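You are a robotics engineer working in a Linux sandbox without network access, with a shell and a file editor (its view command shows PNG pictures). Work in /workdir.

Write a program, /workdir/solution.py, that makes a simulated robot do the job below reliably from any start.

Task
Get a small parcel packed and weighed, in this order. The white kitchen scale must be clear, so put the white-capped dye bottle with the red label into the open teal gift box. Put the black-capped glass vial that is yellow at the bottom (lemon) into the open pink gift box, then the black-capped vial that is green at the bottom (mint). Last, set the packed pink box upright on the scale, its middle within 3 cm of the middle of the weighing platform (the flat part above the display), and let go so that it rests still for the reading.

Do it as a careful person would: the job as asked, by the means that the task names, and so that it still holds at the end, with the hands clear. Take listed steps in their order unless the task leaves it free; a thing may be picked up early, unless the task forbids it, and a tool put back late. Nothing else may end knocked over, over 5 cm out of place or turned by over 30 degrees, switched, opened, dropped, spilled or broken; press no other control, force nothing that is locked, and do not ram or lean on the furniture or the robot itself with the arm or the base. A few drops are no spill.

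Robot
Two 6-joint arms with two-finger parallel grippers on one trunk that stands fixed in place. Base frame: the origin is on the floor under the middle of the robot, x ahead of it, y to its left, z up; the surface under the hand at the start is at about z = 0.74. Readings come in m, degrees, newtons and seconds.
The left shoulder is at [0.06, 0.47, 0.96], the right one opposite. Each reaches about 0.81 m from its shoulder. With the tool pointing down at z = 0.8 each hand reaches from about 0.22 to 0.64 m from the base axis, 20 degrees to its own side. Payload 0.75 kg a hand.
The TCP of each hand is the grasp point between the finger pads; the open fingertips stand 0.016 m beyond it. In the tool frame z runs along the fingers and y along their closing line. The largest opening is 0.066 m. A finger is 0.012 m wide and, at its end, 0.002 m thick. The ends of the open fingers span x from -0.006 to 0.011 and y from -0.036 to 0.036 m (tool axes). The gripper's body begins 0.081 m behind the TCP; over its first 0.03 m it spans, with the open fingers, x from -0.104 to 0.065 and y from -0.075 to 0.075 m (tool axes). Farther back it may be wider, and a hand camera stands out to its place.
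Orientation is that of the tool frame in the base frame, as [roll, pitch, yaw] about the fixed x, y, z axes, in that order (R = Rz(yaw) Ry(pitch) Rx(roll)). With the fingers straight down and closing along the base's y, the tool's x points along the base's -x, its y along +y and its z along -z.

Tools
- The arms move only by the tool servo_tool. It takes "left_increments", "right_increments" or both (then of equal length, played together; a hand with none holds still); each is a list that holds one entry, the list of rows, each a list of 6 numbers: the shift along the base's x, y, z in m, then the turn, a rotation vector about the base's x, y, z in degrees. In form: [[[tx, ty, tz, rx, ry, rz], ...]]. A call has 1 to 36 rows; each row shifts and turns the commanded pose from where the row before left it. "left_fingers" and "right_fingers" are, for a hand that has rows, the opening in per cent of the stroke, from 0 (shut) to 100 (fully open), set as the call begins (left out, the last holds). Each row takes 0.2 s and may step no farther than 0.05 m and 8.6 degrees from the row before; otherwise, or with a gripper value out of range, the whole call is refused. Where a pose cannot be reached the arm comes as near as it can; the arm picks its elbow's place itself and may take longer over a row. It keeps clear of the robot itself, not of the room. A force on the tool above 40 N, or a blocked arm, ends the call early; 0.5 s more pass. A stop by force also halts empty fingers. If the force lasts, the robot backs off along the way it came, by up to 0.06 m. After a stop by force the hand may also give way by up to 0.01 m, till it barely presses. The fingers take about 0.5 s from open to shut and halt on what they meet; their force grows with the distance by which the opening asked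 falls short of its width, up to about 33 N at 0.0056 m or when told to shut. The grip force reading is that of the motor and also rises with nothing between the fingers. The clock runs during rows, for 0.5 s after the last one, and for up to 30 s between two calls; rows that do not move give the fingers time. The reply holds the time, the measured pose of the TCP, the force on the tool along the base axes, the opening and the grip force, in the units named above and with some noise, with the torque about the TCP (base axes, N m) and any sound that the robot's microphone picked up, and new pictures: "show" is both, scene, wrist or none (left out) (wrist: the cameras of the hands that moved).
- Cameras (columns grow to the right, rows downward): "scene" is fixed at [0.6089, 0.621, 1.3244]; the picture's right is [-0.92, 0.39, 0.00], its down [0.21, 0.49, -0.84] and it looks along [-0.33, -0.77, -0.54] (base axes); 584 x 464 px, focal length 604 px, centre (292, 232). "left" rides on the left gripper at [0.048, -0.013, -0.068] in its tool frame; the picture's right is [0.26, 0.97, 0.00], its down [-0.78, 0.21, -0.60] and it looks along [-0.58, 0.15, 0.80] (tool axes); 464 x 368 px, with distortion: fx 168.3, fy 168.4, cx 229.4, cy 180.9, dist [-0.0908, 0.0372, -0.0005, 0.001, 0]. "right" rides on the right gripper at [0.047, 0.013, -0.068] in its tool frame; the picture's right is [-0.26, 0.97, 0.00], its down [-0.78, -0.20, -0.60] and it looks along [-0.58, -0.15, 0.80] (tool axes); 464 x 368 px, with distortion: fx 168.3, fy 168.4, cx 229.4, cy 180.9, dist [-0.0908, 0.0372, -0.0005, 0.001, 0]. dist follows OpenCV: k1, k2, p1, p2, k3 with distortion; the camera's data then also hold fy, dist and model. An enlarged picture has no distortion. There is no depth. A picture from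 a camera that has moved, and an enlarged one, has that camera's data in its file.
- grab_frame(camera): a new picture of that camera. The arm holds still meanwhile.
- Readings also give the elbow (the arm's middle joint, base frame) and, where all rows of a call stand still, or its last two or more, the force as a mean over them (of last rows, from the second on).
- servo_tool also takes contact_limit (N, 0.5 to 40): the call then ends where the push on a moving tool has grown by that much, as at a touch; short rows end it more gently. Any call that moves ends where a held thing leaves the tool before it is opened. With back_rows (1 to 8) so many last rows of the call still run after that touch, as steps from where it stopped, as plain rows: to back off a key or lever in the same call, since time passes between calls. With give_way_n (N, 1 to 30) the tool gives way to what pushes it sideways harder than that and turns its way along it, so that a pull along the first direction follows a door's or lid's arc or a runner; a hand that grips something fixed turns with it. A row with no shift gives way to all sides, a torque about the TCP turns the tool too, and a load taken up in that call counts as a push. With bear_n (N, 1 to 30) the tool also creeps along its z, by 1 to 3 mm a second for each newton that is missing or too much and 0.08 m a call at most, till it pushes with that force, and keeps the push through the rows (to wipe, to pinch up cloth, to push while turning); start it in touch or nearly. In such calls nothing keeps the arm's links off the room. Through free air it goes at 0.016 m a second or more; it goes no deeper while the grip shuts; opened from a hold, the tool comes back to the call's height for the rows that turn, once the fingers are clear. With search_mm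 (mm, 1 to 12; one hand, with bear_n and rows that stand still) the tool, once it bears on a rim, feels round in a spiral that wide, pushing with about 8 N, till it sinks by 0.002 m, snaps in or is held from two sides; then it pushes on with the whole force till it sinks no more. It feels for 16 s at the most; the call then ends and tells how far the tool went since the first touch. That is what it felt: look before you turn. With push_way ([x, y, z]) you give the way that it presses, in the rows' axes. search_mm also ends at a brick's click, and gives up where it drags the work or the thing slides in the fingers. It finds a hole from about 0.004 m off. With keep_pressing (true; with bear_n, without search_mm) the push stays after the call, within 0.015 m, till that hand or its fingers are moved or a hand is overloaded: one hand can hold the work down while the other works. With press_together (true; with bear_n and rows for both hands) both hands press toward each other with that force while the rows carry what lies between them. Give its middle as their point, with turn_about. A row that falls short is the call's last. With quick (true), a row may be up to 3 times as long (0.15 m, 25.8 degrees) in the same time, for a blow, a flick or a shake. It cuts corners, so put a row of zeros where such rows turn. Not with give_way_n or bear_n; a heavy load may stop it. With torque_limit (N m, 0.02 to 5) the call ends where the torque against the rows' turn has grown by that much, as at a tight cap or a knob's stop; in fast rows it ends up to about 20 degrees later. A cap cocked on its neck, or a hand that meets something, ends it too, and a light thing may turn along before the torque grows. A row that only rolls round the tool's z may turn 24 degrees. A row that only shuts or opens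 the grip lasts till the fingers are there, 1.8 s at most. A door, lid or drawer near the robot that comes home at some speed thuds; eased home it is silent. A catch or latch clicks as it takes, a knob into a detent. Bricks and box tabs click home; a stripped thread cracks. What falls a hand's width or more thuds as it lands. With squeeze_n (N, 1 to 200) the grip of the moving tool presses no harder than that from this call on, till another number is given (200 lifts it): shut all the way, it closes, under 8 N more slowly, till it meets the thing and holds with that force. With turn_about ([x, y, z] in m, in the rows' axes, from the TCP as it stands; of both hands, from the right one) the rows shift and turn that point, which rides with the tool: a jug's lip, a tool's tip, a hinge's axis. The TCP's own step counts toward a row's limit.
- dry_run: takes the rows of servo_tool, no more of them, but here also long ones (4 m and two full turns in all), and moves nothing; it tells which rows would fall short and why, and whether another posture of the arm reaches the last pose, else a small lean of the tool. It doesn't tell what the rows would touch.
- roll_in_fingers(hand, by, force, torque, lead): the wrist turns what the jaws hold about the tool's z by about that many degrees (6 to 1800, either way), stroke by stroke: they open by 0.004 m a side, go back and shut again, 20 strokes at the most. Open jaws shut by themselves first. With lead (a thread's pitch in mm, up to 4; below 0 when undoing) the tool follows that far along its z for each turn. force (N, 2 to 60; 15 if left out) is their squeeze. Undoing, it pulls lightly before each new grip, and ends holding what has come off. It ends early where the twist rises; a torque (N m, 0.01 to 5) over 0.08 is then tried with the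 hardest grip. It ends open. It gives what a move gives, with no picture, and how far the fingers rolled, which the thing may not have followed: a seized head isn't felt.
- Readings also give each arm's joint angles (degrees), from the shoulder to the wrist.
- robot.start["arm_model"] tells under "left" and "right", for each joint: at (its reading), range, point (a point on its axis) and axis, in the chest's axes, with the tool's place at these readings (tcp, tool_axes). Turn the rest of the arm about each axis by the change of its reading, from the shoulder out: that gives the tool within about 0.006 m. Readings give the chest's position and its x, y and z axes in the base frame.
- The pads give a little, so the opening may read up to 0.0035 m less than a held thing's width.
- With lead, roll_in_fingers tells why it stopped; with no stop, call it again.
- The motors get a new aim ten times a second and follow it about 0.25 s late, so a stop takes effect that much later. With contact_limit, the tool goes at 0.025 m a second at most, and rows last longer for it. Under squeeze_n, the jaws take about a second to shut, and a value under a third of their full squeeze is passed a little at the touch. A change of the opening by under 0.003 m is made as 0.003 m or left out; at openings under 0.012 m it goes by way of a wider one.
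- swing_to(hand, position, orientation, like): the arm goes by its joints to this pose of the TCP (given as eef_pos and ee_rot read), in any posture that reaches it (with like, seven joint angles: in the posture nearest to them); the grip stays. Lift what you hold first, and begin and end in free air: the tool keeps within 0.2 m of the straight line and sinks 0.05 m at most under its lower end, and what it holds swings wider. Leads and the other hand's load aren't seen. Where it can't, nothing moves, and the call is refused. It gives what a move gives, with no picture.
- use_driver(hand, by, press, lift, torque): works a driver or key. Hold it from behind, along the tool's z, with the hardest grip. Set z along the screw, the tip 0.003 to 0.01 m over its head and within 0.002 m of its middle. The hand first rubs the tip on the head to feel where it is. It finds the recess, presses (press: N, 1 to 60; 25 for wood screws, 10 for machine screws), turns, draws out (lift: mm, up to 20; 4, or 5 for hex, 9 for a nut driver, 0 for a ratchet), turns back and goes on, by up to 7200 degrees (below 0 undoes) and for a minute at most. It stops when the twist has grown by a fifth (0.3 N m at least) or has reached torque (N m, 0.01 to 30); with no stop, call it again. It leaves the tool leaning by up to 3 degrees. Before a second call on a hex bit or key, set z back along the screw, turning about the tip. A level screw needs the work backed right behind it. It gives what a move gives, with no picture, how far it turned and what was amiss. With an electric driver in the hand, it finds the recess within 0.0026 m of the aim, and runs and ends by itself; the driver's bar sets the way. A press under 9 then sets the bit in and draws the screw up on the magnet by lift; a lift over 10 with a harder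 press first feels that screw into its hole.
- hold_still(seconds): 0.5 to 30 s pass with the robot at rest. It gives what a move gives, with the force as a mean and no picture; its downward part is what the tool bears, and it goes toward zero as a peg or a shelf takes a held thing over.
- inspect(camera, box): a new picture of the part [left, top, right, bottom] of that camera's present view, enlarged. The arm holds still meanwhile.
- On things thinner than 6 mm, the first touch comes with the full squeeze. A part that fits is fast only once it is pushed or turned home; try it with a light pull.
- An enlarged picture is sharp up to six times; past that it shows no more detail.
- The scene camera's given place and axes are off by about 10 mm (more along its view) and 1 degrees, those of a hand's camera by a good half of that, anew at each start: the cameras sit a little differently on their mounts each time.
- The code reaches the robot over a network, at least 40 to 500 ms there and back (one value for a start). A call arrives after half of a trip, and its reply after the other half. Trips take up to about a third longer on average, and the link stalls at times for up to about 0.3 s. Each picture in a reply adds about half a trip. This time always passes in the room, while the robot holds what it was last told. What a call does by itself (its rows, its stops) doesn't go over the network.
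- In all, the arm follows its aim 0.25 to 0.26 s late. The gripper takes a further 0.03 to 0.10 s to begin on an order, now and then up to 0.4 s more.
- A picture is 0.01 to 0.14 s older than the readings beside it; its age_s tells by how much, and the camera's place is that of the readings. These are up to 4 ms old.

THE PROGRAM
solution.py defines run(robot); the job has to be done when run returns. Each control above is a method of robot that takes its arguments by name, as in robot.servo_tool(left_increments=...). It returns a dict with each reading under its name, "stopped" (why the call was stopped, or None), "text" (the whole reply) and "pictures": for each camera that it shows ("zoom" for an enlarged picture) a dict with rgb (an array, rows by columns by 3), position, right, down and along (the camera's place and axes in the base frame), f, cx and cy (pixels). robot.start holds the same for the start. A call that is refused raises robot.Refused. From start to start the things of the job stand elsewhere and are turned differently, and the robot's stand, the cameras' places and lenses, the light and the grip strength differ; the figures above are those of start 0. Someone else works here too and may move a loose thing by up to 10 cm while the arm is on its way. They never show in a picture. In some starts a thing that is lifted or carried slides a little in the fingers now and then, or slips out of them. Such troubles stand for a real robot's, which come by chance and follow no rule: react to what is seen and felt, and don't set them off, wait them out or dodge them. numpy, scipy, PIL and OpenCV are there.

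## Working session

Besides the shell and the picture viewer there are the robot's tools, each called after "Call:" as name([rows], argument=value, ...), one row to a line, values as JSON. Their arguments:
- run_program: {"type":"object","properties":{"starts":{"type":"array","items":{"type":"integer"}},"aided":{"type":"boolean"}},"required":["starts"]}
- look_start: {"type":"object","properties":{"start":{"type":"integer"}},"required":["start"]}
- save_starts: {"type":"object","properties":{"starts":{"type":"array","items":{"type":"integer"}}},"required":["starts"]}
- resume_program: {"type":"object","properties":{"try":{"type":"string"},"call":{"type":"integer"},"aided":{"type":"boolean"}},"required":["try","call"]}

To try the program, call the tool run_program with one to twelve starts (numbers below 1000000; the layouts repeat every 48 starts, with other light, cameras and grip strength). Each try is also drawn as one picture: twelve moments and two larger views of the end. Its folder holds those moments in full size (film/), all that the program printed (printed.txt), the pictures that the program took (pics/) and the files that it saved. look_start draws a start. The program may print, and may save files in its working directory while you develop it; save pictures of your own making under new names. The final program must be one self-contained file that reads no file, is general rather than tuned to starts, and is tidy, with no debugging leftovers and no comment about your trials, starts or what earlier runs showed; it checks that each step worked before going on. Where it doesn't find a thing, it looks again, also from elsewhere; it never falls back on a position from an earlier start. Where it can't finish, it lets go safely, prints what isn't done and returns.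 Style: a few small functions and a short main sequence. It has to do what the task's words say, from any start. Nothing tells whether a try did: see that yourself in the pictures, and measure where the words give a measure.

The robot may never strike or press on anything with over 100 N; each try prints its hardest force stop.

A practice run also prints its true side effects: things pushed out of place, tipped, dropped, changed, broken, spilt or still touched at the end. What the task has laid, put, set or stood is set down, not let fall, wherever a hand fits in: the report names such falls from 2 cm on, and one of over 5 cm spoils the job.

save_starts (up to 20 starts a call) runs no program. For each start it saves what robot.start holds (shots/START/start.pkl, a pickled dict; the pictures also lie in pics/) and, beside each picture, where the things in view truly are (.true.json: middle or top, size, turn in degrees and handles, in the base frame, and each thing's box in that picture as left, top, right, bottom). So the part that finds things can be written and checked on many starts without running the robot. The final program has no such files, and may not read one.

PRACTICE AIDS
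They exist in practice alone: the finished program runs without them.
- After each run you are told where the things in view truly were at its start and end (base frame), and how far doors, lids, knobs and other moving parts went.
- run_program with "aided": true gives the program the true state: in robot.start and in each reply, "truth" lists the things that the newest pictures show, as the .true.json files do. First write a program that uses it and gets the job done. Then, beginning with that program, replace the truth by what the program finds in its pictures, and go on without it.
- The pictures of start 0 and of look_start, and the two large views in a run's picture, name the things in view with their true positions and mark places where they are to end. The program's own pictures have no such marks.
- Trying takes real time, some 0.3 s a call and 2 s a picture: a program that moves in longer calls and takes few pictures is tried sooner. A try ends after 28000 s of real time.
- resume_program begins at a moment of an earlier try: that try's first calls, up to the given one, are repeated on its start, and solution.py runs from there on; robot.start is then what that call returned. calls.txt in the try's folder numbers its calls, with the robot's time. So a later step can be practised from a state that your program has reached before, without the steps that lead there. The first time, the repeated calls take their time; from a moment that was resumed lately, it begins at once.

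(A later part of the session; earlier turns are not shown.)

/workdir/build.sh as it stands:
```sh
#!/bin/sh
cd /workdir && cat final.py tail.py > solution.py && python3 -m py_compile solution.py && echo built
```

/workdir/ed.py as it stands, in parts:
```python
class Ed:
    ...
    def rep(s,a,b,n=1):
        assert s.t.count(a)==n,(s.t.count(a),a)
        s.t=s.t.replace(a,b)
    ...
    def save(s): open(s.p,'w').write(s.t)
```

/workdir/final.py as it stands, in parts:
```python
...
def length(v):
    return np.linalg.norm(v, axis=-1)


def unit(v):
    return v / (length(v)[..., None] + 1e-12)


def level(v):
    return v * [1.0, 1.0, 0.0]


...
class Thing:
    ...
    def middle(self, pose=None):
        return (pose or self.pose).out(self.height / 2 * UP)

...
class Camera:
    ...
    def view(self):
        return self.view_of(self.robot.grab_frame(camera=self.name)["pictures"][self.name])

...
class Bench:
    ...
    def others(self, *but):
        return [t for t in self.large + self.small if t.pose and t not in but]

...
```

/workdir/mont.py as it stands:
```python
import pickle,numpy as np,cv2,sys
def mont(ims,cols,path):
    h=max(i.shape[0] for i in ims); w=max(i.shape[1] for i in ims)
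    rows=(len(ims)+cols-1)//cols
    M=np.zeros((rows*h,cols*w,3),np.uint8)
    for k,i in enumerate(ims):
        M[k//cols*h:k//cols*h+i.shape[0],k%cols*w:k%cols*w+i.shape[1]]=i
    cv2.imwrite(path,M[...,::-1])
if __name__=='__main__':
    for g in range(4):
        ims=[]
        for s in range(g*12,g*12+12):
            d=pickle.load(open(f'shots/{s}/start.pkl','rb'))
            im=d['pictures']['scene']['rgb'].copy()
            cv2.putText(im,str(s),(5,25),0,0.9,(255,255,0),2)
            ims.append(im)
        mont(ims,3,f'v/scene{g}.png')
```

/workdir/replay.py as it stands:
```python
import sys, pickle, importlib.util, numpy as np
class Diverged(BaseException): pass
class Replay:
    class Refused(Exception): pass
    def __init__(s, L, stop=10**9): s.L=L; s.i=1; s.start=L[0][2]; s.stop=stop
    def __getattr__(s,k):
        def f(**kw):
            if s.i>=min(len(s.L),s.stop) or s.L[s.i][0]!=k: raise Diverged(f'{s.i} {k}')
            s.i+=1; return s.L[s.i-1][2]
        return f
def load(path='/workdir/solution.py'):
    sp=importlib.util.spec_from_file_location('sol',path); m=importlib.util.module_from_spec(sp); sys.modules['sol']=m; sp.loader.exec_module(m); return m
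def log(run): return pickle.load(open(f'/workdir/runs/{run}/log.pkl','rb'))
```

```bash
cd /workdir && cat t35.py t36.py; python3 t35.py '013*' 12; echo; python3 t36.py '013*' | grep -v 'teal box moved' | head -40
```

```text
import re,sys,glob,numpy as np
for f in sorted(glob.glob(f'runs/{sys.argv[1]}/dev.txt')):
    last={}
    for l in open(f):
        m=re.match(r'\[(\d+)\]   mv (\w) .*-> \[(.*?)\]',l)
        if m: last[m[2]]=np.array(m[3].split(),float)/1000
        m=re.match(r'\[(\d+)\] SPOT (\w+) (.*) m(\S+) s(\S+) \[(.*?)\] (LYING )?\[(.*?)\]',l)
        if m:
            e=np.array(m[8].split(),float); p=np.array(m[6].split(),float)
            if np.linalg.norm(e)>float(sys.argv[2]) and int(m[1])>13: print(f.split('/')[1],m[1],m[2],m[3],m[4],m[5],e,'dist',np.linalg.norm((p-last.get(m[2][0],p))[:2]).round(2))
import re,sys,glob,numpy as np
for f in sorted(glob.glob(f'runs/{sys.argv[1]}/dev.txt')):
    L=open(f).read().split('\n'); out=[]
    for l in L:
        m=re.match(r'\[(\d+)\] TRUTH moved (.*?) \[(.*?)\] -> \[(.*?)\]',l)
        if m:
            a,b=(np.array(m[i].split(','),float) for i in(3,4)); d=np.linalg.norm((a-b)[:2])
            if d>.015: out.append(f'{m[1]}:{m[2]} {d*1000:.0f}mm dz{(b-a)[2]*1000:.0f}')
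        if 'PRINT Try' in l or 'PRINT Stop' in l: out.append(l.replace('PRINT Trying again: the ','').replace('] ',':')[1:])
    if out: print(f.split('/')[1],' | '.join(out))
013_start29 42 scene dye bottle 0.97 1.00 [11.  1. 10.] dist 0.0
013_start30 103 right mint vial 0.87 1.00 [28. 18. -2.] dist 0.03
013_start32 45 left pink box 0.93 0.55 [ 10. -15.  10.] dist 0.21
013_start32 56 left pink box 1.00 0.29 [  5. -15.   9.] dist 0.21
013_start32 58 left lemon vial 0.51 0.85 [ 8.  2. 21.] dist 0.03
013_start32 135 scene scale 0.78 0.54 [  2. -12.   4.] dist 0.0
013_start32 144 scene pink box 0.95 0.38 [  6. -11.   5.] dist 0.0
013_start32 150 scene scale 0.91 0.34 [  3. -11.   6.] dist 0.0
013_start32 169 left scale 1.00 0.30 [ -2. -13.   3.] dist 0.09
013_start33 89 right lemon vial 0.85 0.60 [-12.  -2.  -2.] dist 0.01
013_start34 48 right teal box 0.78 0.44 [-8.  9.  1.] dist 0.21
013_start34 50 right teal box 0.74 0.42 [-11.  11.   2.] dist 0.22
013_start35 137 left pink box 0.79 0.66 [10.  6. 11.] dist 0.06
013_start38 20 left teal box 0.98 0.65 [  5. -16.   2.] dist 0.22
013_start38 22 left teal box 0.92 0.61 [  4. -18.   2.] dist 0.21
013_start38 61 right pink box 0.97 0.57 [ 2. 12.  3.] dist 0.01
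013_start38 79 right pink box 0.88 0.74 [ 2. 13.  3.] dist 0.03
013_start38 80 right lemon vial 0.99 1.00 [ 6. 14.  0.] dist 0.07
013_start38 113 right pink box 0.95 0.95 [ 1. 18.  3.] dist 0.09
013_start38 116 right pink box 0.91 0.54 [ 1. 16.  2.] dist 0.07
013_start38 118 right pink box 0.85 0.51 [ 1. 14.  1.] dist 0.06
013_start38 143 right scale 0.93 0.16 [-2. 15. -2.] dist 0.05
013_start39 15 left pink box 0.96 0.43 [17.  2. -1.] dist 0.21
013_start39 15 left teal box 0.91 0.61 [ 6. 16.  0.] dist 0.2
013_start39 18 left teal box 0.93 0.49 [ 5. 16.  1.] dist 0.19
013_start39 20 left teal box 0.90 0.39 [ 5. 16.  1.] dist 0.19
013_start39 102 left pink box 0.96 0.55 [17.  6.  2.] dist 0.21
013_start39 131 left pink box 0.70 0.66 [ 4. 11.  3.] dist 0.07
013_start40 43 right scale 1.00 0.39 [11. -6. -1.] dist 0.2
013_start40 48 right teal box 0.88 0.40 [ 9. -9.  2.] dist 0.24
013_start40 51 right teal box 0.88 0.40 [ 9. -8.  2.] dist 0.24
013_start40 72 right lemon vial 0.95 1.00 [13. -7. -5.] dist 0.05
013_start41 15 left teal box 0.78 0.78 [ 4. 12.  0.] dist 0.23
013_start41 21 left pink box 0.90 0.55 [12. -6.  3.] dist 0.23
013_start41 104 left teal box 0.97 0.54 [ 7. 16.  2.] dist 0.24
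013_start41 119 left teal box 0.75 0.79 [ 1. 12.  2.] dist 0.17
013_start41 120 scene scale 0.99 0.49 [14.  5.  1.] dist 0.0

013_start32 55:lemon vial has slipped out
```

```bash
cd /workdir && grep -h -E 'TOUCH|GRIP' runs/013*/dev.txt | awk '{print $2,$3,$4,$5,$6,$7,$8,$9,$10}' | sort | head -120
```

```text
GRIP dye bottle 0.0218 [ 1. -0.2 5. ]
GRIP dye bottle 0.0218 [2.3 0.2 5.8]  
GRIP dye bottle 0.022 [ 2.3 -0. 8.2] 
GRIP dye bottle 0.022 [ 3.4 -0.4 9.2] 
GRIP dye bottle 0.022 [2.3 0.8 8.5]  
GRIP dye bottle 0.0221 [3.4 0.8 8.7]  
GRIP dye bottle 0.0221 [3.5 1.5 6.5]  
GRIP dye bottle 0.0222 [ 1.5 -0.4 7.3] 
GRIP dye bottle 0.0222 [ 3. -0.3 7.7] 
GRIP dye bottle 0.0224 [3. 1.5 9.1]  
GRIP dye bottle 0.0227 [ 3.6 -0. 8.5] 
GRIP dye bottle 0.0231 [ 2.5 -0.8 9.8] 
GRIP lemon vial 0.0167 [ 3. 1.4 10. ]
GRIP lemon vial 0.0168 [ 4.9 0.3 10.4] 
GRIP lemon vial 0.0171 [4. 0.5 8.5]  
GRIP lemon vial 0.0173 [ 3.2 -0.2 9.4] 
GRIP lemon vial 0.0173 [3.6 1.1 9.8]  
GRIP lemon vial 0.0173 [4.5 0.5 8.5]  
GRIP lemon vial 0.0176 [4.4 0.6 8.7]  
GRIP lemon vial 0.0183 [2.9 0.8 9.8]  
GRIP lemon vial 0.0185 [ 3.1 -0.1 9.2] 
GRIP lemon vial 0.0187 [1.3 0.8 7.5]  
GRIP lemon vial 0.0195 [ 5.8 -0.4 14.6] 
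GRIP lemon vial 0.0198 [ 0.8 -0.7 5.8] 
GRIP lemon vial 0.0198 [-0.1 -1.6 6.3]  
GRIP mint vial 0.0167 [ 3.5 -0.4 8.5] 
GRIP mint vial 0.0168 [4. 0.1 8.1]  
GRIP mint vial 0.0169 [ 3.6 -0.3 8.4] 
GRIP mint vial 0.0171 [ 3.4 -1.4 9. ]
GRIP mint vial 0.0171 [ 4.3 -0.4 9.6] 
GRIP mint vial 0.0173 [ 3.1 -0.7 9.2] 
GRIP mint vial 0.0175 [3.2 0.2 8.6]  
GRIP mint vial 0.0186 [2.7 0. 9.5]  
GRIP mint vial 0.0192 [2.9 0.3 9.4]  
GRIP mint vial 0.0197 [ 5.1 -0.1 7.4] 
GRIP mint vial 0.0197 [2.9 0.7 5.2]  
GRIP mint vial 0.0198 [3.7 1.7 6.8]  
GRIP pink box 0.0019 [3.9 1.2 9.3]  
GRIP pink box 0.002 [1.9 1.4 6.5]  
GRIP pink box 0.002 [2.9 0.9 6.7]  
GRIP pink box 0.002 [3. 1. 8.7]  
GRIP pink box 0.0021 [ 1.6 -1. 5.2] 
GRIP pink box 0.0021 [1.8 0.7 6.6]  
GRIP pink box 0.0021 [2.9 0.8 5.4]  
GRIP pink box 0.0021 [3.8 0.7 8.6]  
GRIP pink box 0.0022 [3.4 0.8 7.9]  
GRIP pink box 0.0022 [3.9 0.1 7.7]  
GRIP pink box 0.0023 [ 2.4 -0.5 10.3] 
GRIP pink box 0.0023 [4.2 0.7 8.6]  
TOUCH dye bottle [ 0.2 -1.1 0.5]  
TOUCH dye bottle [ 0.4 0.3 -0.1]  
TOUCH dye bottle [ 0.7 1.1 -1.4]  
TOUCH dye bottle [ 0.8 -0.4 -0.3]  
TOUCH dye bottle [ 1.5 -0.6 2.5]  
TOUCH dye bottle [ 2.6 0.7 -1. ] 
TOUCH dye bottle [-0.2 -0.4 -0.6]   
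TOUCH dye bottle [-0.4 -2.3 1. ]  
TOUCH dye bottle [-0.5 -0.3 -1.2]   
TOUCH dye bottle [-0.5 2.5 -0.4]   
TOUCH dye bottle [-0.7 -0.6 0.2]   
TOUCH dye bottle [0.5 1.5 1.1]   
TOUCH lemon vial [ 0.4 0.9 -4.4]  
TOUCH lemon vial [ 0.6 -0.8 -2.7]  
TOUCH lemon vial [ 0.9 -2.3 -4. ] 
TOUCH lemon vial [ 1.1 0.9 -3.6]  
TOUCH lemon vial [ 1.1 0.9 -4.2]  
TOUCH lemon vial [ 1.3 0.8 -3. ] 
TOUCH lemon vial [ 1.4 -0.7 -3.6]  
TOUCH lemon vial [ 1.7 1.3 -3.2]  
TOUCH lemon vial [ 2.1 -0.2 -4. ] 
TOUCH lemon vial [-1.2 -1. -3.5]   
TOUCH lemon vial [-2. -0.4 -1.8]   
TOUCH mint vial [ 0.1 -0.2 -3. ] 
TOUCH mint vial [ 0.2 1.6 -5.5]  
TOUCH mint vial [ 0.3 -0.4 -1. ] 
TOUCH mint vial [ 0.7 4. -3.8]  
TOUCH mint vial [ 1.6 -0.2 -6. ] 
TOUCH mint vial [ 1.9 -0.1 -5.9]  
TOUCH mint vial [ 2.2 -1.1 -5.6]  
TOUCH mint vial [ 2.2 1.3 -4.5]  
TOUCH mint vial [-0.5 0.3 -5.6]   
TOUCH mint vial [-1.3 1.4 -0.9]   
TOUCH mint vial [-1.4 -1.1 -2.4]   
TOUCH mint vial [-2.6 -1.2 -2.7]   
TOUCH pink box [ 0.3 -1.2 1.7]  
TOUCH pink box [ 0.4 2.7 -1.8]  
TOUCH pink box [ 0.5 -2.4 2.4]  
TOUCH pink box [ 0.5 -3.7 1.6]  
TOUCH pink box [ 1.7 0.2 -0.9]  
TOUCH pink box [ 2.2 -0.1 -1.8]  
TOUCH pink box [ 2.4 -2.7 -1.1]  
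TOUCH pink box [ 2.5 -1. -3.4]  
TOUCH pink box [ 2.5 -1.7 1.9]  
TOUCH pink box [ 3.7 -4. 3.5]  
TOUCH pink box [ 3.9 -2. 2.4]  
TOUCH pink box [0.9 0.5 0.4]   
```

```bash
cd /workdir && awk -F'[][]' '$2>=84 && $2<=112' runs/013_start30/dev.txt | cut -c1-200 | grep -v ' fit ' | head -70
```

```text
[84]   mv r [ -0.    1.7 -31.3] 0d  -> [ 427.  -229.8  796.5] F [-1. -2.  5.] gap 0.0439 t127 
[85]   mv r [0. 0. 0.] 0d 0.0 -> [ 426.9 -228.9  795.6] F [-5. -3.  6.] gap 0.0173 t128 
[85] GRIP mint vial 0.0173 [ 3.1 -0.7  9.2]
[85] PLACE mint vial 0.16 [ 0.321 -0.102  0.803] head56 fall 0
[86]   mv r [  0.   0. 171.] 0d  -> [ 427.4 -227.9  947.2] F [ 0. -1. -9.] gap 0.017 t131 
[87]   mv r [-112.1  119.    -8.6] 20d  -> [ 316.3 -113.2  948.1] F [-4. -6. -3.] gap 0.017 t133 
[88] SPOT right pink box m0.90 s0.70 [ 0.348 -0.083  0.741] [ 8. -1.  1.]
[88] PLACE mint vial 0.14 [ 0.33  -0.096  0.806] head56 fall 0
[89]   mv r [13.4 17.2 -9.5] 1d  -> [328.2 -93.5 945.4] F [-10. -14.  -4.] gap 0.017 t136 
[90] SPOT right pink box m0.83 s0.64 [ 0.35  -0.081  0.74 ] [10.  0.  1.]
[90] PLACE mint vial 0.14 [ 0.331 -0.094  0.805] head56 fall 0
[91]   mv r [   2.9   -0.5 -126.5] 1d  -> [332.4 -93.9 822.3] F [1. 1. 6.] gap 0.0168 t139 
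[92]   mv r [-1.3 -0.1 -5.4] 0d  -> [332.8 -93.7 817.2] F [2. 3. 6.] gap 0.0168 t140 
[93]   mv r [ 0.  0. -3.] 0d  -> [332.6 -94.  814. ] F [-1. -0.  5.] gap 0.0168 t141 
[94]   mv r [ 0.  0. -3.] 0d  -> [332.5 -93.9 810.5] F [-1. -3.  5.] gap 0.0168 t142 
[95]   mv r [ 0.  0. -3.] 0d  -> [332.5 -93.9 807.2] F [-0. -1.  4.] gap 0.0168 t143 
[96]   mv r [ 0.  0. -3.] 0d  -> [333.2 -93.1 806.2] F [2. 3. 6.] gap 0.0168 t144 
[97]   mv r [ 0.  0. -3.] 0d  -> [332.8 -93.2 802.7] F [2. 2. 5.] gap 0.0168 t145 
[98]   mv r [ 0.  0. -3.] 0d  -> [333.1 -93.  799.5] F [2. 3. 7.] gap 0.0168 t146 
[99]   mv r [ 0.  0. -3.] 0d  -> [333.3 -92.7 799.4] F [ 2.  2. 11.] gap 0.0168 t147 
[99] TOUCH mint vial [ 2.2  1.3 -4.5]
[100]   mv r [0. 0. 0.] 0d 52.72727272727272 -> [333.4 -92.7 796.6] F [3. 2. 6.] gap 0.035 t148 
[101]   mv r [  0.   0. 170.] 0d  -> [330.3 -93.6 945.2] F [-1. -1. -9.] gap 0.035 t150 
[102] SPOT right pink box m1.00 s0.73 [ 0.348 -0.085  0.74 ] [ 8. -3.  1.]
[103] SPOT right mint vial m0.87 s1.00 [ 0.354 -0.076  0.741] [28. 18. -2.]
[103] PLAN pink box left head-34 tilt24 0.1s
[104]   mv r [-130.3 -306.4   53.4] 56d  -> [ 205.  -396.3 1020.4] F [9. 7. 5.] gap 0.035 t155 
[105]   mv l [ 219.1 -241.5  -84.7] 84d  -> [419.5 159.9 936.7] F [-14.  13.  -4.] gap 0.0345 t159 
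[106] SPOT left teal box m0.89 s0.84 [0.559 0.207 0.738] [ 3.  1. -2.]
[106]  search scale 0.12 [0.7, 0.7, 0.69, 0.67] 0.2s
[106] SPOT left scale None
[107] SPOT scene scale m0.95 s0.93 [0.343 0.149 0.742] [ 3. -1.  2.]
[108]   mv l [ -75.2 -162.6    3. ] 55d  -> [342.7  -1.  937.7] F [-7. 16. -1.] gap 0.0345 t164 
[109]   mv l [0. 0. 0.] 0d 51.515151515151516 -> [342.9  -1.5 937.9] F [-7. 15. -0.] gap 0.0345 t166 
[110] SPOT left pink box m0.96 s0.70 [ 0.339 -0.084  0.74 ] [-1. -3.  1.]
[110] PLAN pink box left head-37 tilt20 0.1s
[111]   mv l [ 35.9 -29.9   1.8] 5d  -> [377.4 -33.2 938.9] F [-13.  21.  -5.] gap 0.0345 t167 
[112]   mv l [  1.4   1.8 -39.9] 0d  -> [379.1 -33.  906.4] F [ 1. -4.  6.] gap 0.0345 t169 
```

```bash
cd /workdir && awk -F'[][]' '$2>=50 && $2<=90' runs/013_start32/dev.txt | cut -c1-200 | head -120
```

```text
[50]  fit left lemon vial m0.98 s1.00 True [0.482 0.014 0.739] err [ 3. -5.  1.] tilt [0.8 1.7] yaw-0
[50] SPOT left lemon vial m0.98 s1.00 [0.482 0.014 0.739] [ 3. -5.  1.]
[51]   mv l [ -2.   -0.7 -35.1] 1d  -> [482.1  16.4 829.7] F [ 3. -3.  6.] gap 0.0443 t78 
[52]  fit left lemon vial m0.99 s1.00 True [0.483 0.016 0.741] err [ 3. -4.  3.] tilt [0.8 1.6] yaw-0
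[52] SPOT left lemon vial m0.99 s1.00 [0.483 0.016 0.741] [ 3. -4.  3.]
[53]   mv l [  0.8   1.5 -28.3] 0d  -> [482.2  17.2 801.7] F [ 2. -4.  5.] gap 0.0443 t79 
[54]   mv l [0. 0. 0.] 0d 0.0 -> [483.3  16.8 800.6] F [ 4. -4.  5.] gap 0.0173 t80 
[54] GRIP lemon vial 0.0173 [4.5 0.5 8.5]
[54] PLACE lemon vial 0.36 [ 0.326 -0.11   0.814] head-58 fall 0
[55]   mv l [  0.    0.  165.8] 0d  -> [480.9  20.  926. ] F [-13.  14.  -4.] gap 0.0 t84 stopped in row 8 (left hand): the held thing left the tool; the commanded pose is now the measured one
[55] PRINT Trying again: the lemon vial has slipped out
[56]  fit left pink box m1.00 s0.29 True [ 0.318 -0.12   0.748] err [  5. -15.   9.] tilt [0.7 0.6] yaw32
[56] SPOT left pink box m1.00 s0.29 [ 0.318 -0.12   0.748] [  5. -15.   9.]
[56]  fit left lemon vial m0.51 s0.85 None [0.452 0.022 0.741] err [ 8.  2. 21.] tilt [0.2 0.1] yaw-0
[56]  search lemon vial 0.12 [0.41, 0.34, 0.29, 0.12] 0.1s
[56]  fit left lemon vial m0.48 s0.85 None [0.452 0.022 0.741] err [ 8.  2. 21.] tilt [0.2 0.1] yaw0
[56]  fit left lemon vial m0.59 s0.85 None [0.451 0.021 0.741] err [ 7.  1. 21.] tilt [0.6 0.3] yaw-0
[57]  fit left lemon vial m0.76 s0.37 None [0.584 0.114 0.745] err [140.  94.  25.] tilt [ 0.5 -0.4] yaw0
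[57]  search lemon vial 0.12 [0.5, 0.47, 0.4, 0.25] 0.7s
[57]  fit left lemon vial m0.63 s0.66 False [0.412 0.012 0.751] err [-3. -9.  1.] tilt [57.3 -2.1] yaw-2
[57]  fit left lemon vial m0.59 s0.63 False [0.418 0.034 0.751] err [-1. -1.  1.] tilt [ 49.4 -29. ] yaw168
[58]  fit left lemon vial m0.74 s0.40 None [0.636 0.128 0.75 ] err [164.  99.   0.] tilt [-55.  -16.2] yaw-166
[58] SPOT left lemon vial m0.51 s0.85 [0.452 0.022 0.741] [ 8.  2. 21.]
[58] PLAN lemon vial right head48 tilt20 3.4s
[59]   mv l [-280.9  380.    72.4] 54d  -> [ 204.6  397.  1011.6] F [ 8. -6.  4.] gap 0.0 t94 
[60]   mv r [213.  379.5 -64.7] 51d  -> [414.9 -22.3 931.7] F [-14. -19.  -2.] gap 0.0659 t98 
[61]   mv r [0. 0. 0.] 0d 66.66666666666666 -> [415.  -21.5 932.3] F [-14. -20.  -4.] gap 0.044 t99 
[63]  fit right lemon vial m0.53 s1.00 False [0.448 0.002 0.741] err [  4. -18.  20.] tilt [0.1 0. ] yaw-0
[63]  search lemon vial 0.12 [0.43, 0.28, 0.27, 0.26] 0.1s
[64]  fit right lemon vial m0.40 s1.00 False [0.418 0.011 0.74 ] err [-26.  -9.  20.] tilt [-0.3 -0. ] yaw-0
[65]  fit right lemon vial m0.31 s1.00 False [0.559 0.085 0.74 ] err [114.  65.  20.] tilt [-0.3  0.5] yaw0
[66]  fit right lemon vial m0.54 s1.00 False [0.449 0.003 0.74 ] err [  6. -17.  20.] tilt [ 0.4 -0.2] yaw-0
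[66]  search lemon vial 0.12 [0.94, 0.91, 0.61, 0.56] 0.8s
[67]  fit right lemon vial m0.99 s1.00 True [0.475 0.016 0.755] err [2. 1. 4.] tilt [-56.3  10.6] yaw-11
[67] SPOT right lemon vial m0.99 s1.00 [0.475 0.016 0.755] LYING [2. 1. 4.]
[67] PLAN lemon vial right head9 tilt27 4.1s
[68]   mv r [35.2 40.1  6.6] 41d  -> [449.6  19.8 936.8] F [-17. -24.  -5.] gap 0.044 t110 
[69]   mv r [   0.6   -1.2 -102. ] 2d  -> [450.   21.8 841.4] F [4. 5. 5.] gap 0.044 t112 
[70]   mv r [ 0.2 -3.2 -8.6] 0d  -> [450.9  18.4 832. ] F [3. 6. 6.] gap 0.044 t113 
[71]  fit right lemon vial m0.99 s1.00 True [0.472 0.016 0.751] err [-0.  1.  1.] tilt [-56.2  11.2] yaw-11
[71] SPOT right lemon vial m0.99 s1.00 [0.472 0.016 0.751] LYING [-0.  1.  1.]
[72]   mv r [ -3.    0.3 -36.1] 0d  -> [449.2  16.6 795.1] F [4. 5. 5.] gap 0.044 t115 
[73]  fit right lemon vial m0.93 s1.00 True [0.472 0.015 0.751] err [-1.  1.  0.] tilt [-56.1  11.6] yaw-12
[73] SPOT right lemon vial m0.93 s1.00 [0.472 0.015 0.751] LYING [-1.  1.  0.]
[74]   mv r [ -1.6   1.8 -29.1] 0d  -> [447.3  17.2 765.4] F [2. 1. 6.] gap 0.044 t117 
[75]   mv r [0. 0. 0.] 0d 0.0 -> [447.7  17.3 764.9] F [ -6. -10.   5.] gap 0.0195 t118 
[75] GRIP lemon vial 0.0195 [ 5.8 -0.4 14.6]
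[75] PLACE lemon vial 0.16 [ 0.334 -0.111  0.792] head30 fall 0.008
[76]   mv r [  0.   0. 202.] 0d  -> [446.3  19.9 935. ] F [ -3.  -3. -10.] gap 0.0195 t123 
[77]   mv r [-112.6 -130.8    3.9] 33d  -> [ 335.5 -107.9  958. ] F [12. 17. -1.] gap 0.0195 t126 
[78]  fit right pink box m1.00 s0.68 None [ 0.318 -0.104  0.741] err [3. 2. 1.] tilt [-0.7  0. ] yaw30
[78] SPOT right pink box m1.00 s0.68 [ 0.318 -0.104  0.741] [3. 2. 1.]
[78] PLACE lemon vial 0.14 [ 0.313 -0.106  0.785] head30 fall 0.008
[79]   mv r [-22.9   1.6 -19.1] 2d  -> [ 311.9 -109.   940.3] F [13. 17.  1.] gap 0.0195 t129 
[80]  fit right pink box m1.00 s0.64 None [ 0.317 -0.103  0.741] err [2. 1. 2.] tilt [-0.4 -0.3] yaw30
[80] SPOT right pink box m1.00 s0.64 [ 0.317 -0.103  0.741] [2. 1. 2.]
[80] PLACE lemon vial 0.13 [ 0.312 -0.106  0.785] head30 fall 0.008
[81]   mv r [  -0.4    3.  -154.2] 1d  -> [ 312.6 -106.4  803. ] F [3. 4. 5.] gap 0.0195 t134 
[82]   mv r [ -1.1   0.4 -16.9] 2d  -> [ 308.2 -110.6  782.4] F [-10. -14.   2.] gap 0.0195 t135 
[83]   mv r [3.3 4.6 0. ] 0d  -> [ 311.  -105.6  781.6] F [-10. -15.   3.] gap 0.0195 t136 
[84] TRUTH moved lemon vial [0.304, -0.112, 0.771] -> [0.301, -0.116, 0.754] [0.74, 0.768] 91
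[84]   mv r [0. 0. 0.] 0d 56.81818181818181 -> [ 311.3 -105.6  781.5] F [-4. -6. -0.] gap 0.0376 t138 
[85]   mv r [  0.    0.  185.4] 0d  -> [ 310.7 -102.7  948.5] F [ -1.  -1. -10.] gap 0.0376 t141 
[86]  fit right pink box m1.00 s0.75 None [ 0.317 -0.103  0.742] err [2. 1. 2.] tilt [-0.6 -0.4] yaw30
[86] SPOT right pink box m1.00 s0.75 [ 0.317 -0.103  0.742] [2. 1. 2.]
[87]  fit right lemon vial m0.60 s1.00 True [ 0.328 -0.101  0.756] err [2. 0. 2.] tilt [-49.6 -28.7] yaw30
[87]  search lemon vial 0.12 [0.59, 0.47, 0.29, 0.28] 0.1s
[88]  fit right lemon vial m0.95 s0.33 None [ 0.3   -0.194  0.74 ] err [ -2. -78.  16.] tilt [-1.  -0.2] yaw-0
[89]  fit right lemon vial m0.36 s0.67 None [ 0.237 -0.083  0.745] err [-64.  33.  21.] tilt [-0.1 -0.6] yaw0
[90]  fit right lemon vial m0.57 s1.00 None [ 0.314 -0.11   0.747] err [13.  7. 23.] tilt [0.1 1.5] yaw0
[90]  search lemon vial 0.12 [0.54, 0.51, 0.43, 0.37] 0.8s
```

```bash
cd /workdir && cat t34.py; cat mkset.py; awk -F'[][]' '$2>=102 && $2<=103' runs/013_start30/dev.txt | cut -c1-200; grep 'lemon' runs/013_start30/dev.txt | tail -5
```

```text
from t19 import *; import sys
ims=[]
def draw(v,th,pose,txt):
    k=1.0; im=cv2.resize((255*(v.picture['rgb']/255)**.7).astype(np.uint8),None,fx=k,fy=k,interpolation=cv2.INTER_CUBIC)
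    e=th.outline(pose.into(v.eye)); uv,_=v.across(e,pose); n=len(e); tg,n,st,seen=S.find_edges(v,e,pose,np.full(n,2.5),np.full(n,2.))
    for u,o,s,t in zip(uv,seen,st,tg): cv2.circle(im,tuple(np.round((u+.5)*k-.5).astype(int)),1,(0,0,255) if not o else (0,255,0) if s>.6 and np.linalg.norm(t-u)<1.6 else (255,255,0),-1)
    ims.append(label(im[:300],txt))
for a in sys.argv[1:]:
  name,run,call=a.split(':'); name=name.replace('_',' ')
  for d in items(name,run):
    if d['call']==int(call) and d['known']:
        b=bench(d); th={t.name:t for t in b.large+b.small}[name]; v=view(d); st=S.Pose(*d['start'])
        draw(v,th,st,f'{run} {call} start')
        r=b.search(v,th,th.middle(st),np.full(2,.025),[th.stance(S.turn(S.UP,a)@st.R) for a in(0,-6,6)],th.margin)[0]
        draw(v,th,r[1],f'search {r[0]:.2f} {((r[1].p-st.p)*1000).round()}')
        f=b.fit_near(Cam(d),v,th,st); draw(v,th,f.pose,f'{f.match:.2f} {((f.pose.p-st.p)*1000).round()} {np.degrees(f.pose.R[:2,2]).round(1)}'); break
mont(ims,3,'v/w.png')
"""replay runs with their own solution and record every fit_near's inputs"""
import sys, pickle, copy, numpy as np
from replay import *
def record(run):
    S=load(f'/workdir/runs/{run}/solution.py'); out=[]; pics={}
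    fn=S.Bench.fit_near; rf=S.refine; last={}
    def refine(view,*a,**k): last['view']=view; return rf(view,*a,**k)
    S.refine=refine
    def fit_near(b,cam,view,thing,pose,*a,**k):
        r=fn(b,cam,view,thing,pose,*a,**k); v=last['view']; t=S._TR.get(thing.name); c=cam.correction()
        out.append(dict(run=run,call=len(S._LOG),cam=cam.name,pic=v.picture,corr=(c.p,c.R),clear=np.packbits(v.clear),doubt=cam.doubt,name=thing.name,
            start=(pose.p,pose.R),known=thing.pose is pose,fit=(r.pose.p,r.pose.R,r.match,r.seen,r.marks),truth=copy.deepcopy(t),
            poses={o.name:(o.pose.p,o.pose.R) for o in b.large+b.small if o.pose},tool=None if cam.name=='scene' else (cam.pose().p,cam.pose().R)))
        return r
    S.Bench.fit_near=fit_near; S._print=lambda *a:None
    S.run(Replay(log(run)))
    pickle.dump(out,open(f'/workdir/sets/{run}.pkl','wb')); print(run,len(out),len(S._LOG),len(log(run)))
if __name__=='__main__':
    for r in sys.argv[1:]: record(r)
[102]  fit right pink box m1.00 s0.73 None [ 0.348 -0.085  0.74 ] err [ 8. -3.  1.] tilt [0.  0.4] yaw56
[102] SPOT right pink box m1.00 s0.73 [ 0.348 -0.085  0.74 ] [ 8. -3.  1.]
[103]  fit right mint vial m0.87 s1.00 True [ 0.354 -0.076  0.741] err [28. 18. -2.] tilt [-0.3  0.3] yaw-7
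[103] SPOT right mint vial m0.87 s1.00 [ 0.354 -0.076  0.741] [28. 18. -2.]
[103] PLAN pink box left head-34 tilt24 0.1s
[60] PLACE lemon vial 0.22 [ 0.343 -0.077  0.807] head-38 fall 0
[69] TOUCH lemon vial [ 2.1 -0.2 -4. ]
[74]  fit left lemon vial m1.00 s1.00 True [ 0.347 -0.079  0.739] err [ 2. -5. -3.] tilt [-0.4  0. ] yaw1
[74] SPOT left lemon vial m1.00 s1.00 [ 0.347 -0.079  0.739] [ 2. -5. -3.]
[119] TRUTH moved lemon vial [0.345, -0.074, 0.772] -> [0.347, -0.071, 0.772] [0.744, 0.799] 0
```

```bash
cd /workdir && python3 mkset.py 013_start30 013_start32 && python3 t34.py mint_vial:013_start30:103 && cat t19.py ds.py
```

```text
013_start30 73 141 141
013_start32 95 170 170
from ds import *; import sys
D=pickle.load(open('sets/bottle.pk','rb'))
class Cam:
    def __init__(s,d): s.doubt=d['doubt']
    def close_up(s,v,m): return v
def bench(d):
    b=S.Bench.__new__(S.Bench); b.scale,b.pink,b.teal=S.Scale('scale'),S.Box('pink box',0),S.Box('teal box',1)
    b.bottle,b.lemon,b.mint=S.Bottle('dye bottle'),S.Vial('lemon vial',True),S.Vial('mint vial',False); b.large=[b.pink,b.teal,b.scale]; b.small=[b.bottle,b.lemon,b.mint]
    for t in b.large+b.small:
        if t.name in d['poses']: t.pose=S.Pose(*d['poses'][t.name])
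    b.mask=lambda *a:None
    return b
if __name__=='__main__':
  ims=[]; E={}
  for d in D:
    b=bench(d); v=view(d); f=b.fit_near(Cam(d),v,b.bottle,S.Pose(*d['start']))
    e=(f.pose.out([0,0,.067])-d['truth']['centre']-[0,0,.033])*1000
    E.setdefault(d['run'][9:]+d['cam'][0],[]).append(f"{f.match:.2f}{'' if f.marks else '!'} {e[0]:.0f},{e[1]:.0f},{e[2]:.0f}")
    ims.append((f.match,label(show(v,b.bottle,f.pose,.05,250),f"{d['run'][9:]} {d['call']} m{f.match:.2f} {f.marks}")))
  for k,v in E.items(): print(k,' | '.join(v[:9]))
  print(np.percentile([m for m,_ in ims],[0,10,50,90]))
  mont([i for _,i in sorted(ims,key=lambda x:x[0])[:18]],6,'v/w.png')
import pickle, glob, numpy as np, cv2, os, functools
from replay import load, log
from mont import mont
S=load(os.environ.get('SOL','/workdir/final.py'))
def items(name,pat='*'):
    for f in sorted(glob.glob(f'/workdir/sets/{pat}.pkl')):
        for d in pickle.load(open(f,'rb')):
            if d['name']==name: yield d
@functools.cache
def casts(run): return {k:S.colour_cast(p) for k,p in log(run)[0][2]['pictures'].items()}
def view(d):
    v=S.View(d['pic'],S.Pose(*d['corr']),*([casts(d['run'])[d['cam']]] if hasattr(S,'colour_cast') else [])); v.clear=np.unpackbits(d['clear'])[:v.clear.size].reshape(v.clear.shape); return v
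def show(view,th,pose,half=.06,n=300,gamma=.6):
    e=th.outline(pose.into(view.eye)); c=view.project(th.middle(pose)); h=int(half*view.pixels_per_metre(th.middle(pose))); k=n/2/h
    M=np.array([[k,0,n/2-k*c[0]],[0,k,n/2-k*c[1]]]); im=cv2.warpAffine((255*(view.picture['rgb']/255)**gamma).astype(np.uint8),M,(n,n),flags=cv2.INTER_CUBIC)
    uv,_=view.across(e,pose); ok=view.clear[view.index(uv)]
    for u,o in zip(uv,ok): cv2.circle(im,tuple(np.round(M@[*u,1]).astype(int)),1,(0,255,0) if o else (255,0,0),-1)
    return im
def label(im,s):
    cv2.putText(im,s,(3,14),0,.45,(255,255,0),1); return im
```

View /workdir/v/w.png

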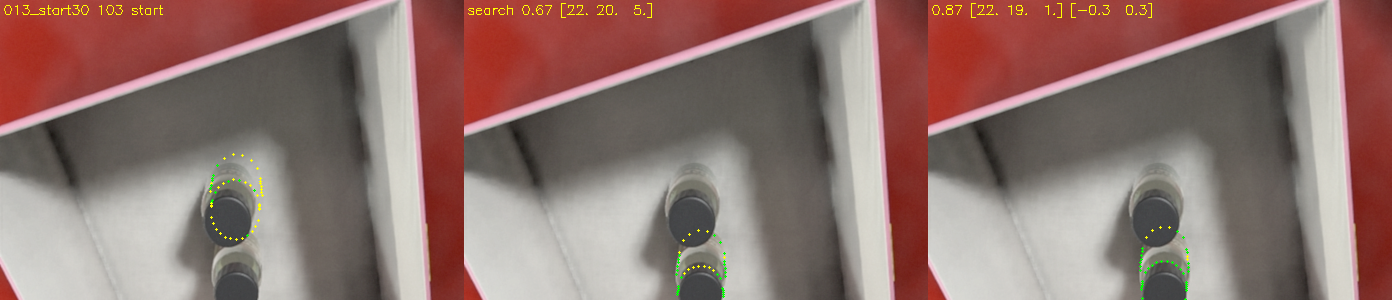

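```bash
cd /workdir && cat ed.py && cp final.py final_v3.py && python3 - <<'E'
from ed import Ed
e=Ed()
e.rep('''    def ground(self, points, thing):''','''    def rivals(self, thing):
        """The middles of the other things that a small thing might be taken for."""
        return np.reshape([other.middle() for other in self.others(thing, *self.large) if thing in self.small], (-1, 3))

    def ground(self, points, thing):''')
e.rep('''            places = self.ground(middle + offsets, thing)
''','''            places = self.ground(middle + offsets, thing)
            places = places[(length(level(places[:, None] - self.rivals(thing))) > 0.014).all(1)]
''')
e.rep('''            ray, rivals = unit(thing.middle(pose) - view.eye), self.others(thing, *self.large) if thing in self.small else []
            return all(length(np.cross(ray, rival.middle() - view.eye)) > 0.016 for rival in rivals)
''','''            return (length(np.cross(unit(thing.middle(pose) - view.eye), self.rivals(thing) - view.eye)) > 0.016).all()
''')
e.save()
E
./build.sh && python3 t34.py mint_vial:013_start30:103
```

```text
class Ed:
    def __init__(s,p='/workdir/final.py'): s.p=p; s.t=open(p).read()
    def rep(s,a,b,n=1):
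        assert s.t.count(a)==n,(s.t.count(a),a)
        s.t=s.t.replace(a,b)
    def between(s,a,b,new):
        assert s.t.count(a)==1,(s.t.count(a),a)
        i=s.t.index(a); j=s.t.index(b,i); s.t=s.t[:i]+new+s.t[j:]
    def save(s): open(s.p,'w').write(s.t)
built
```

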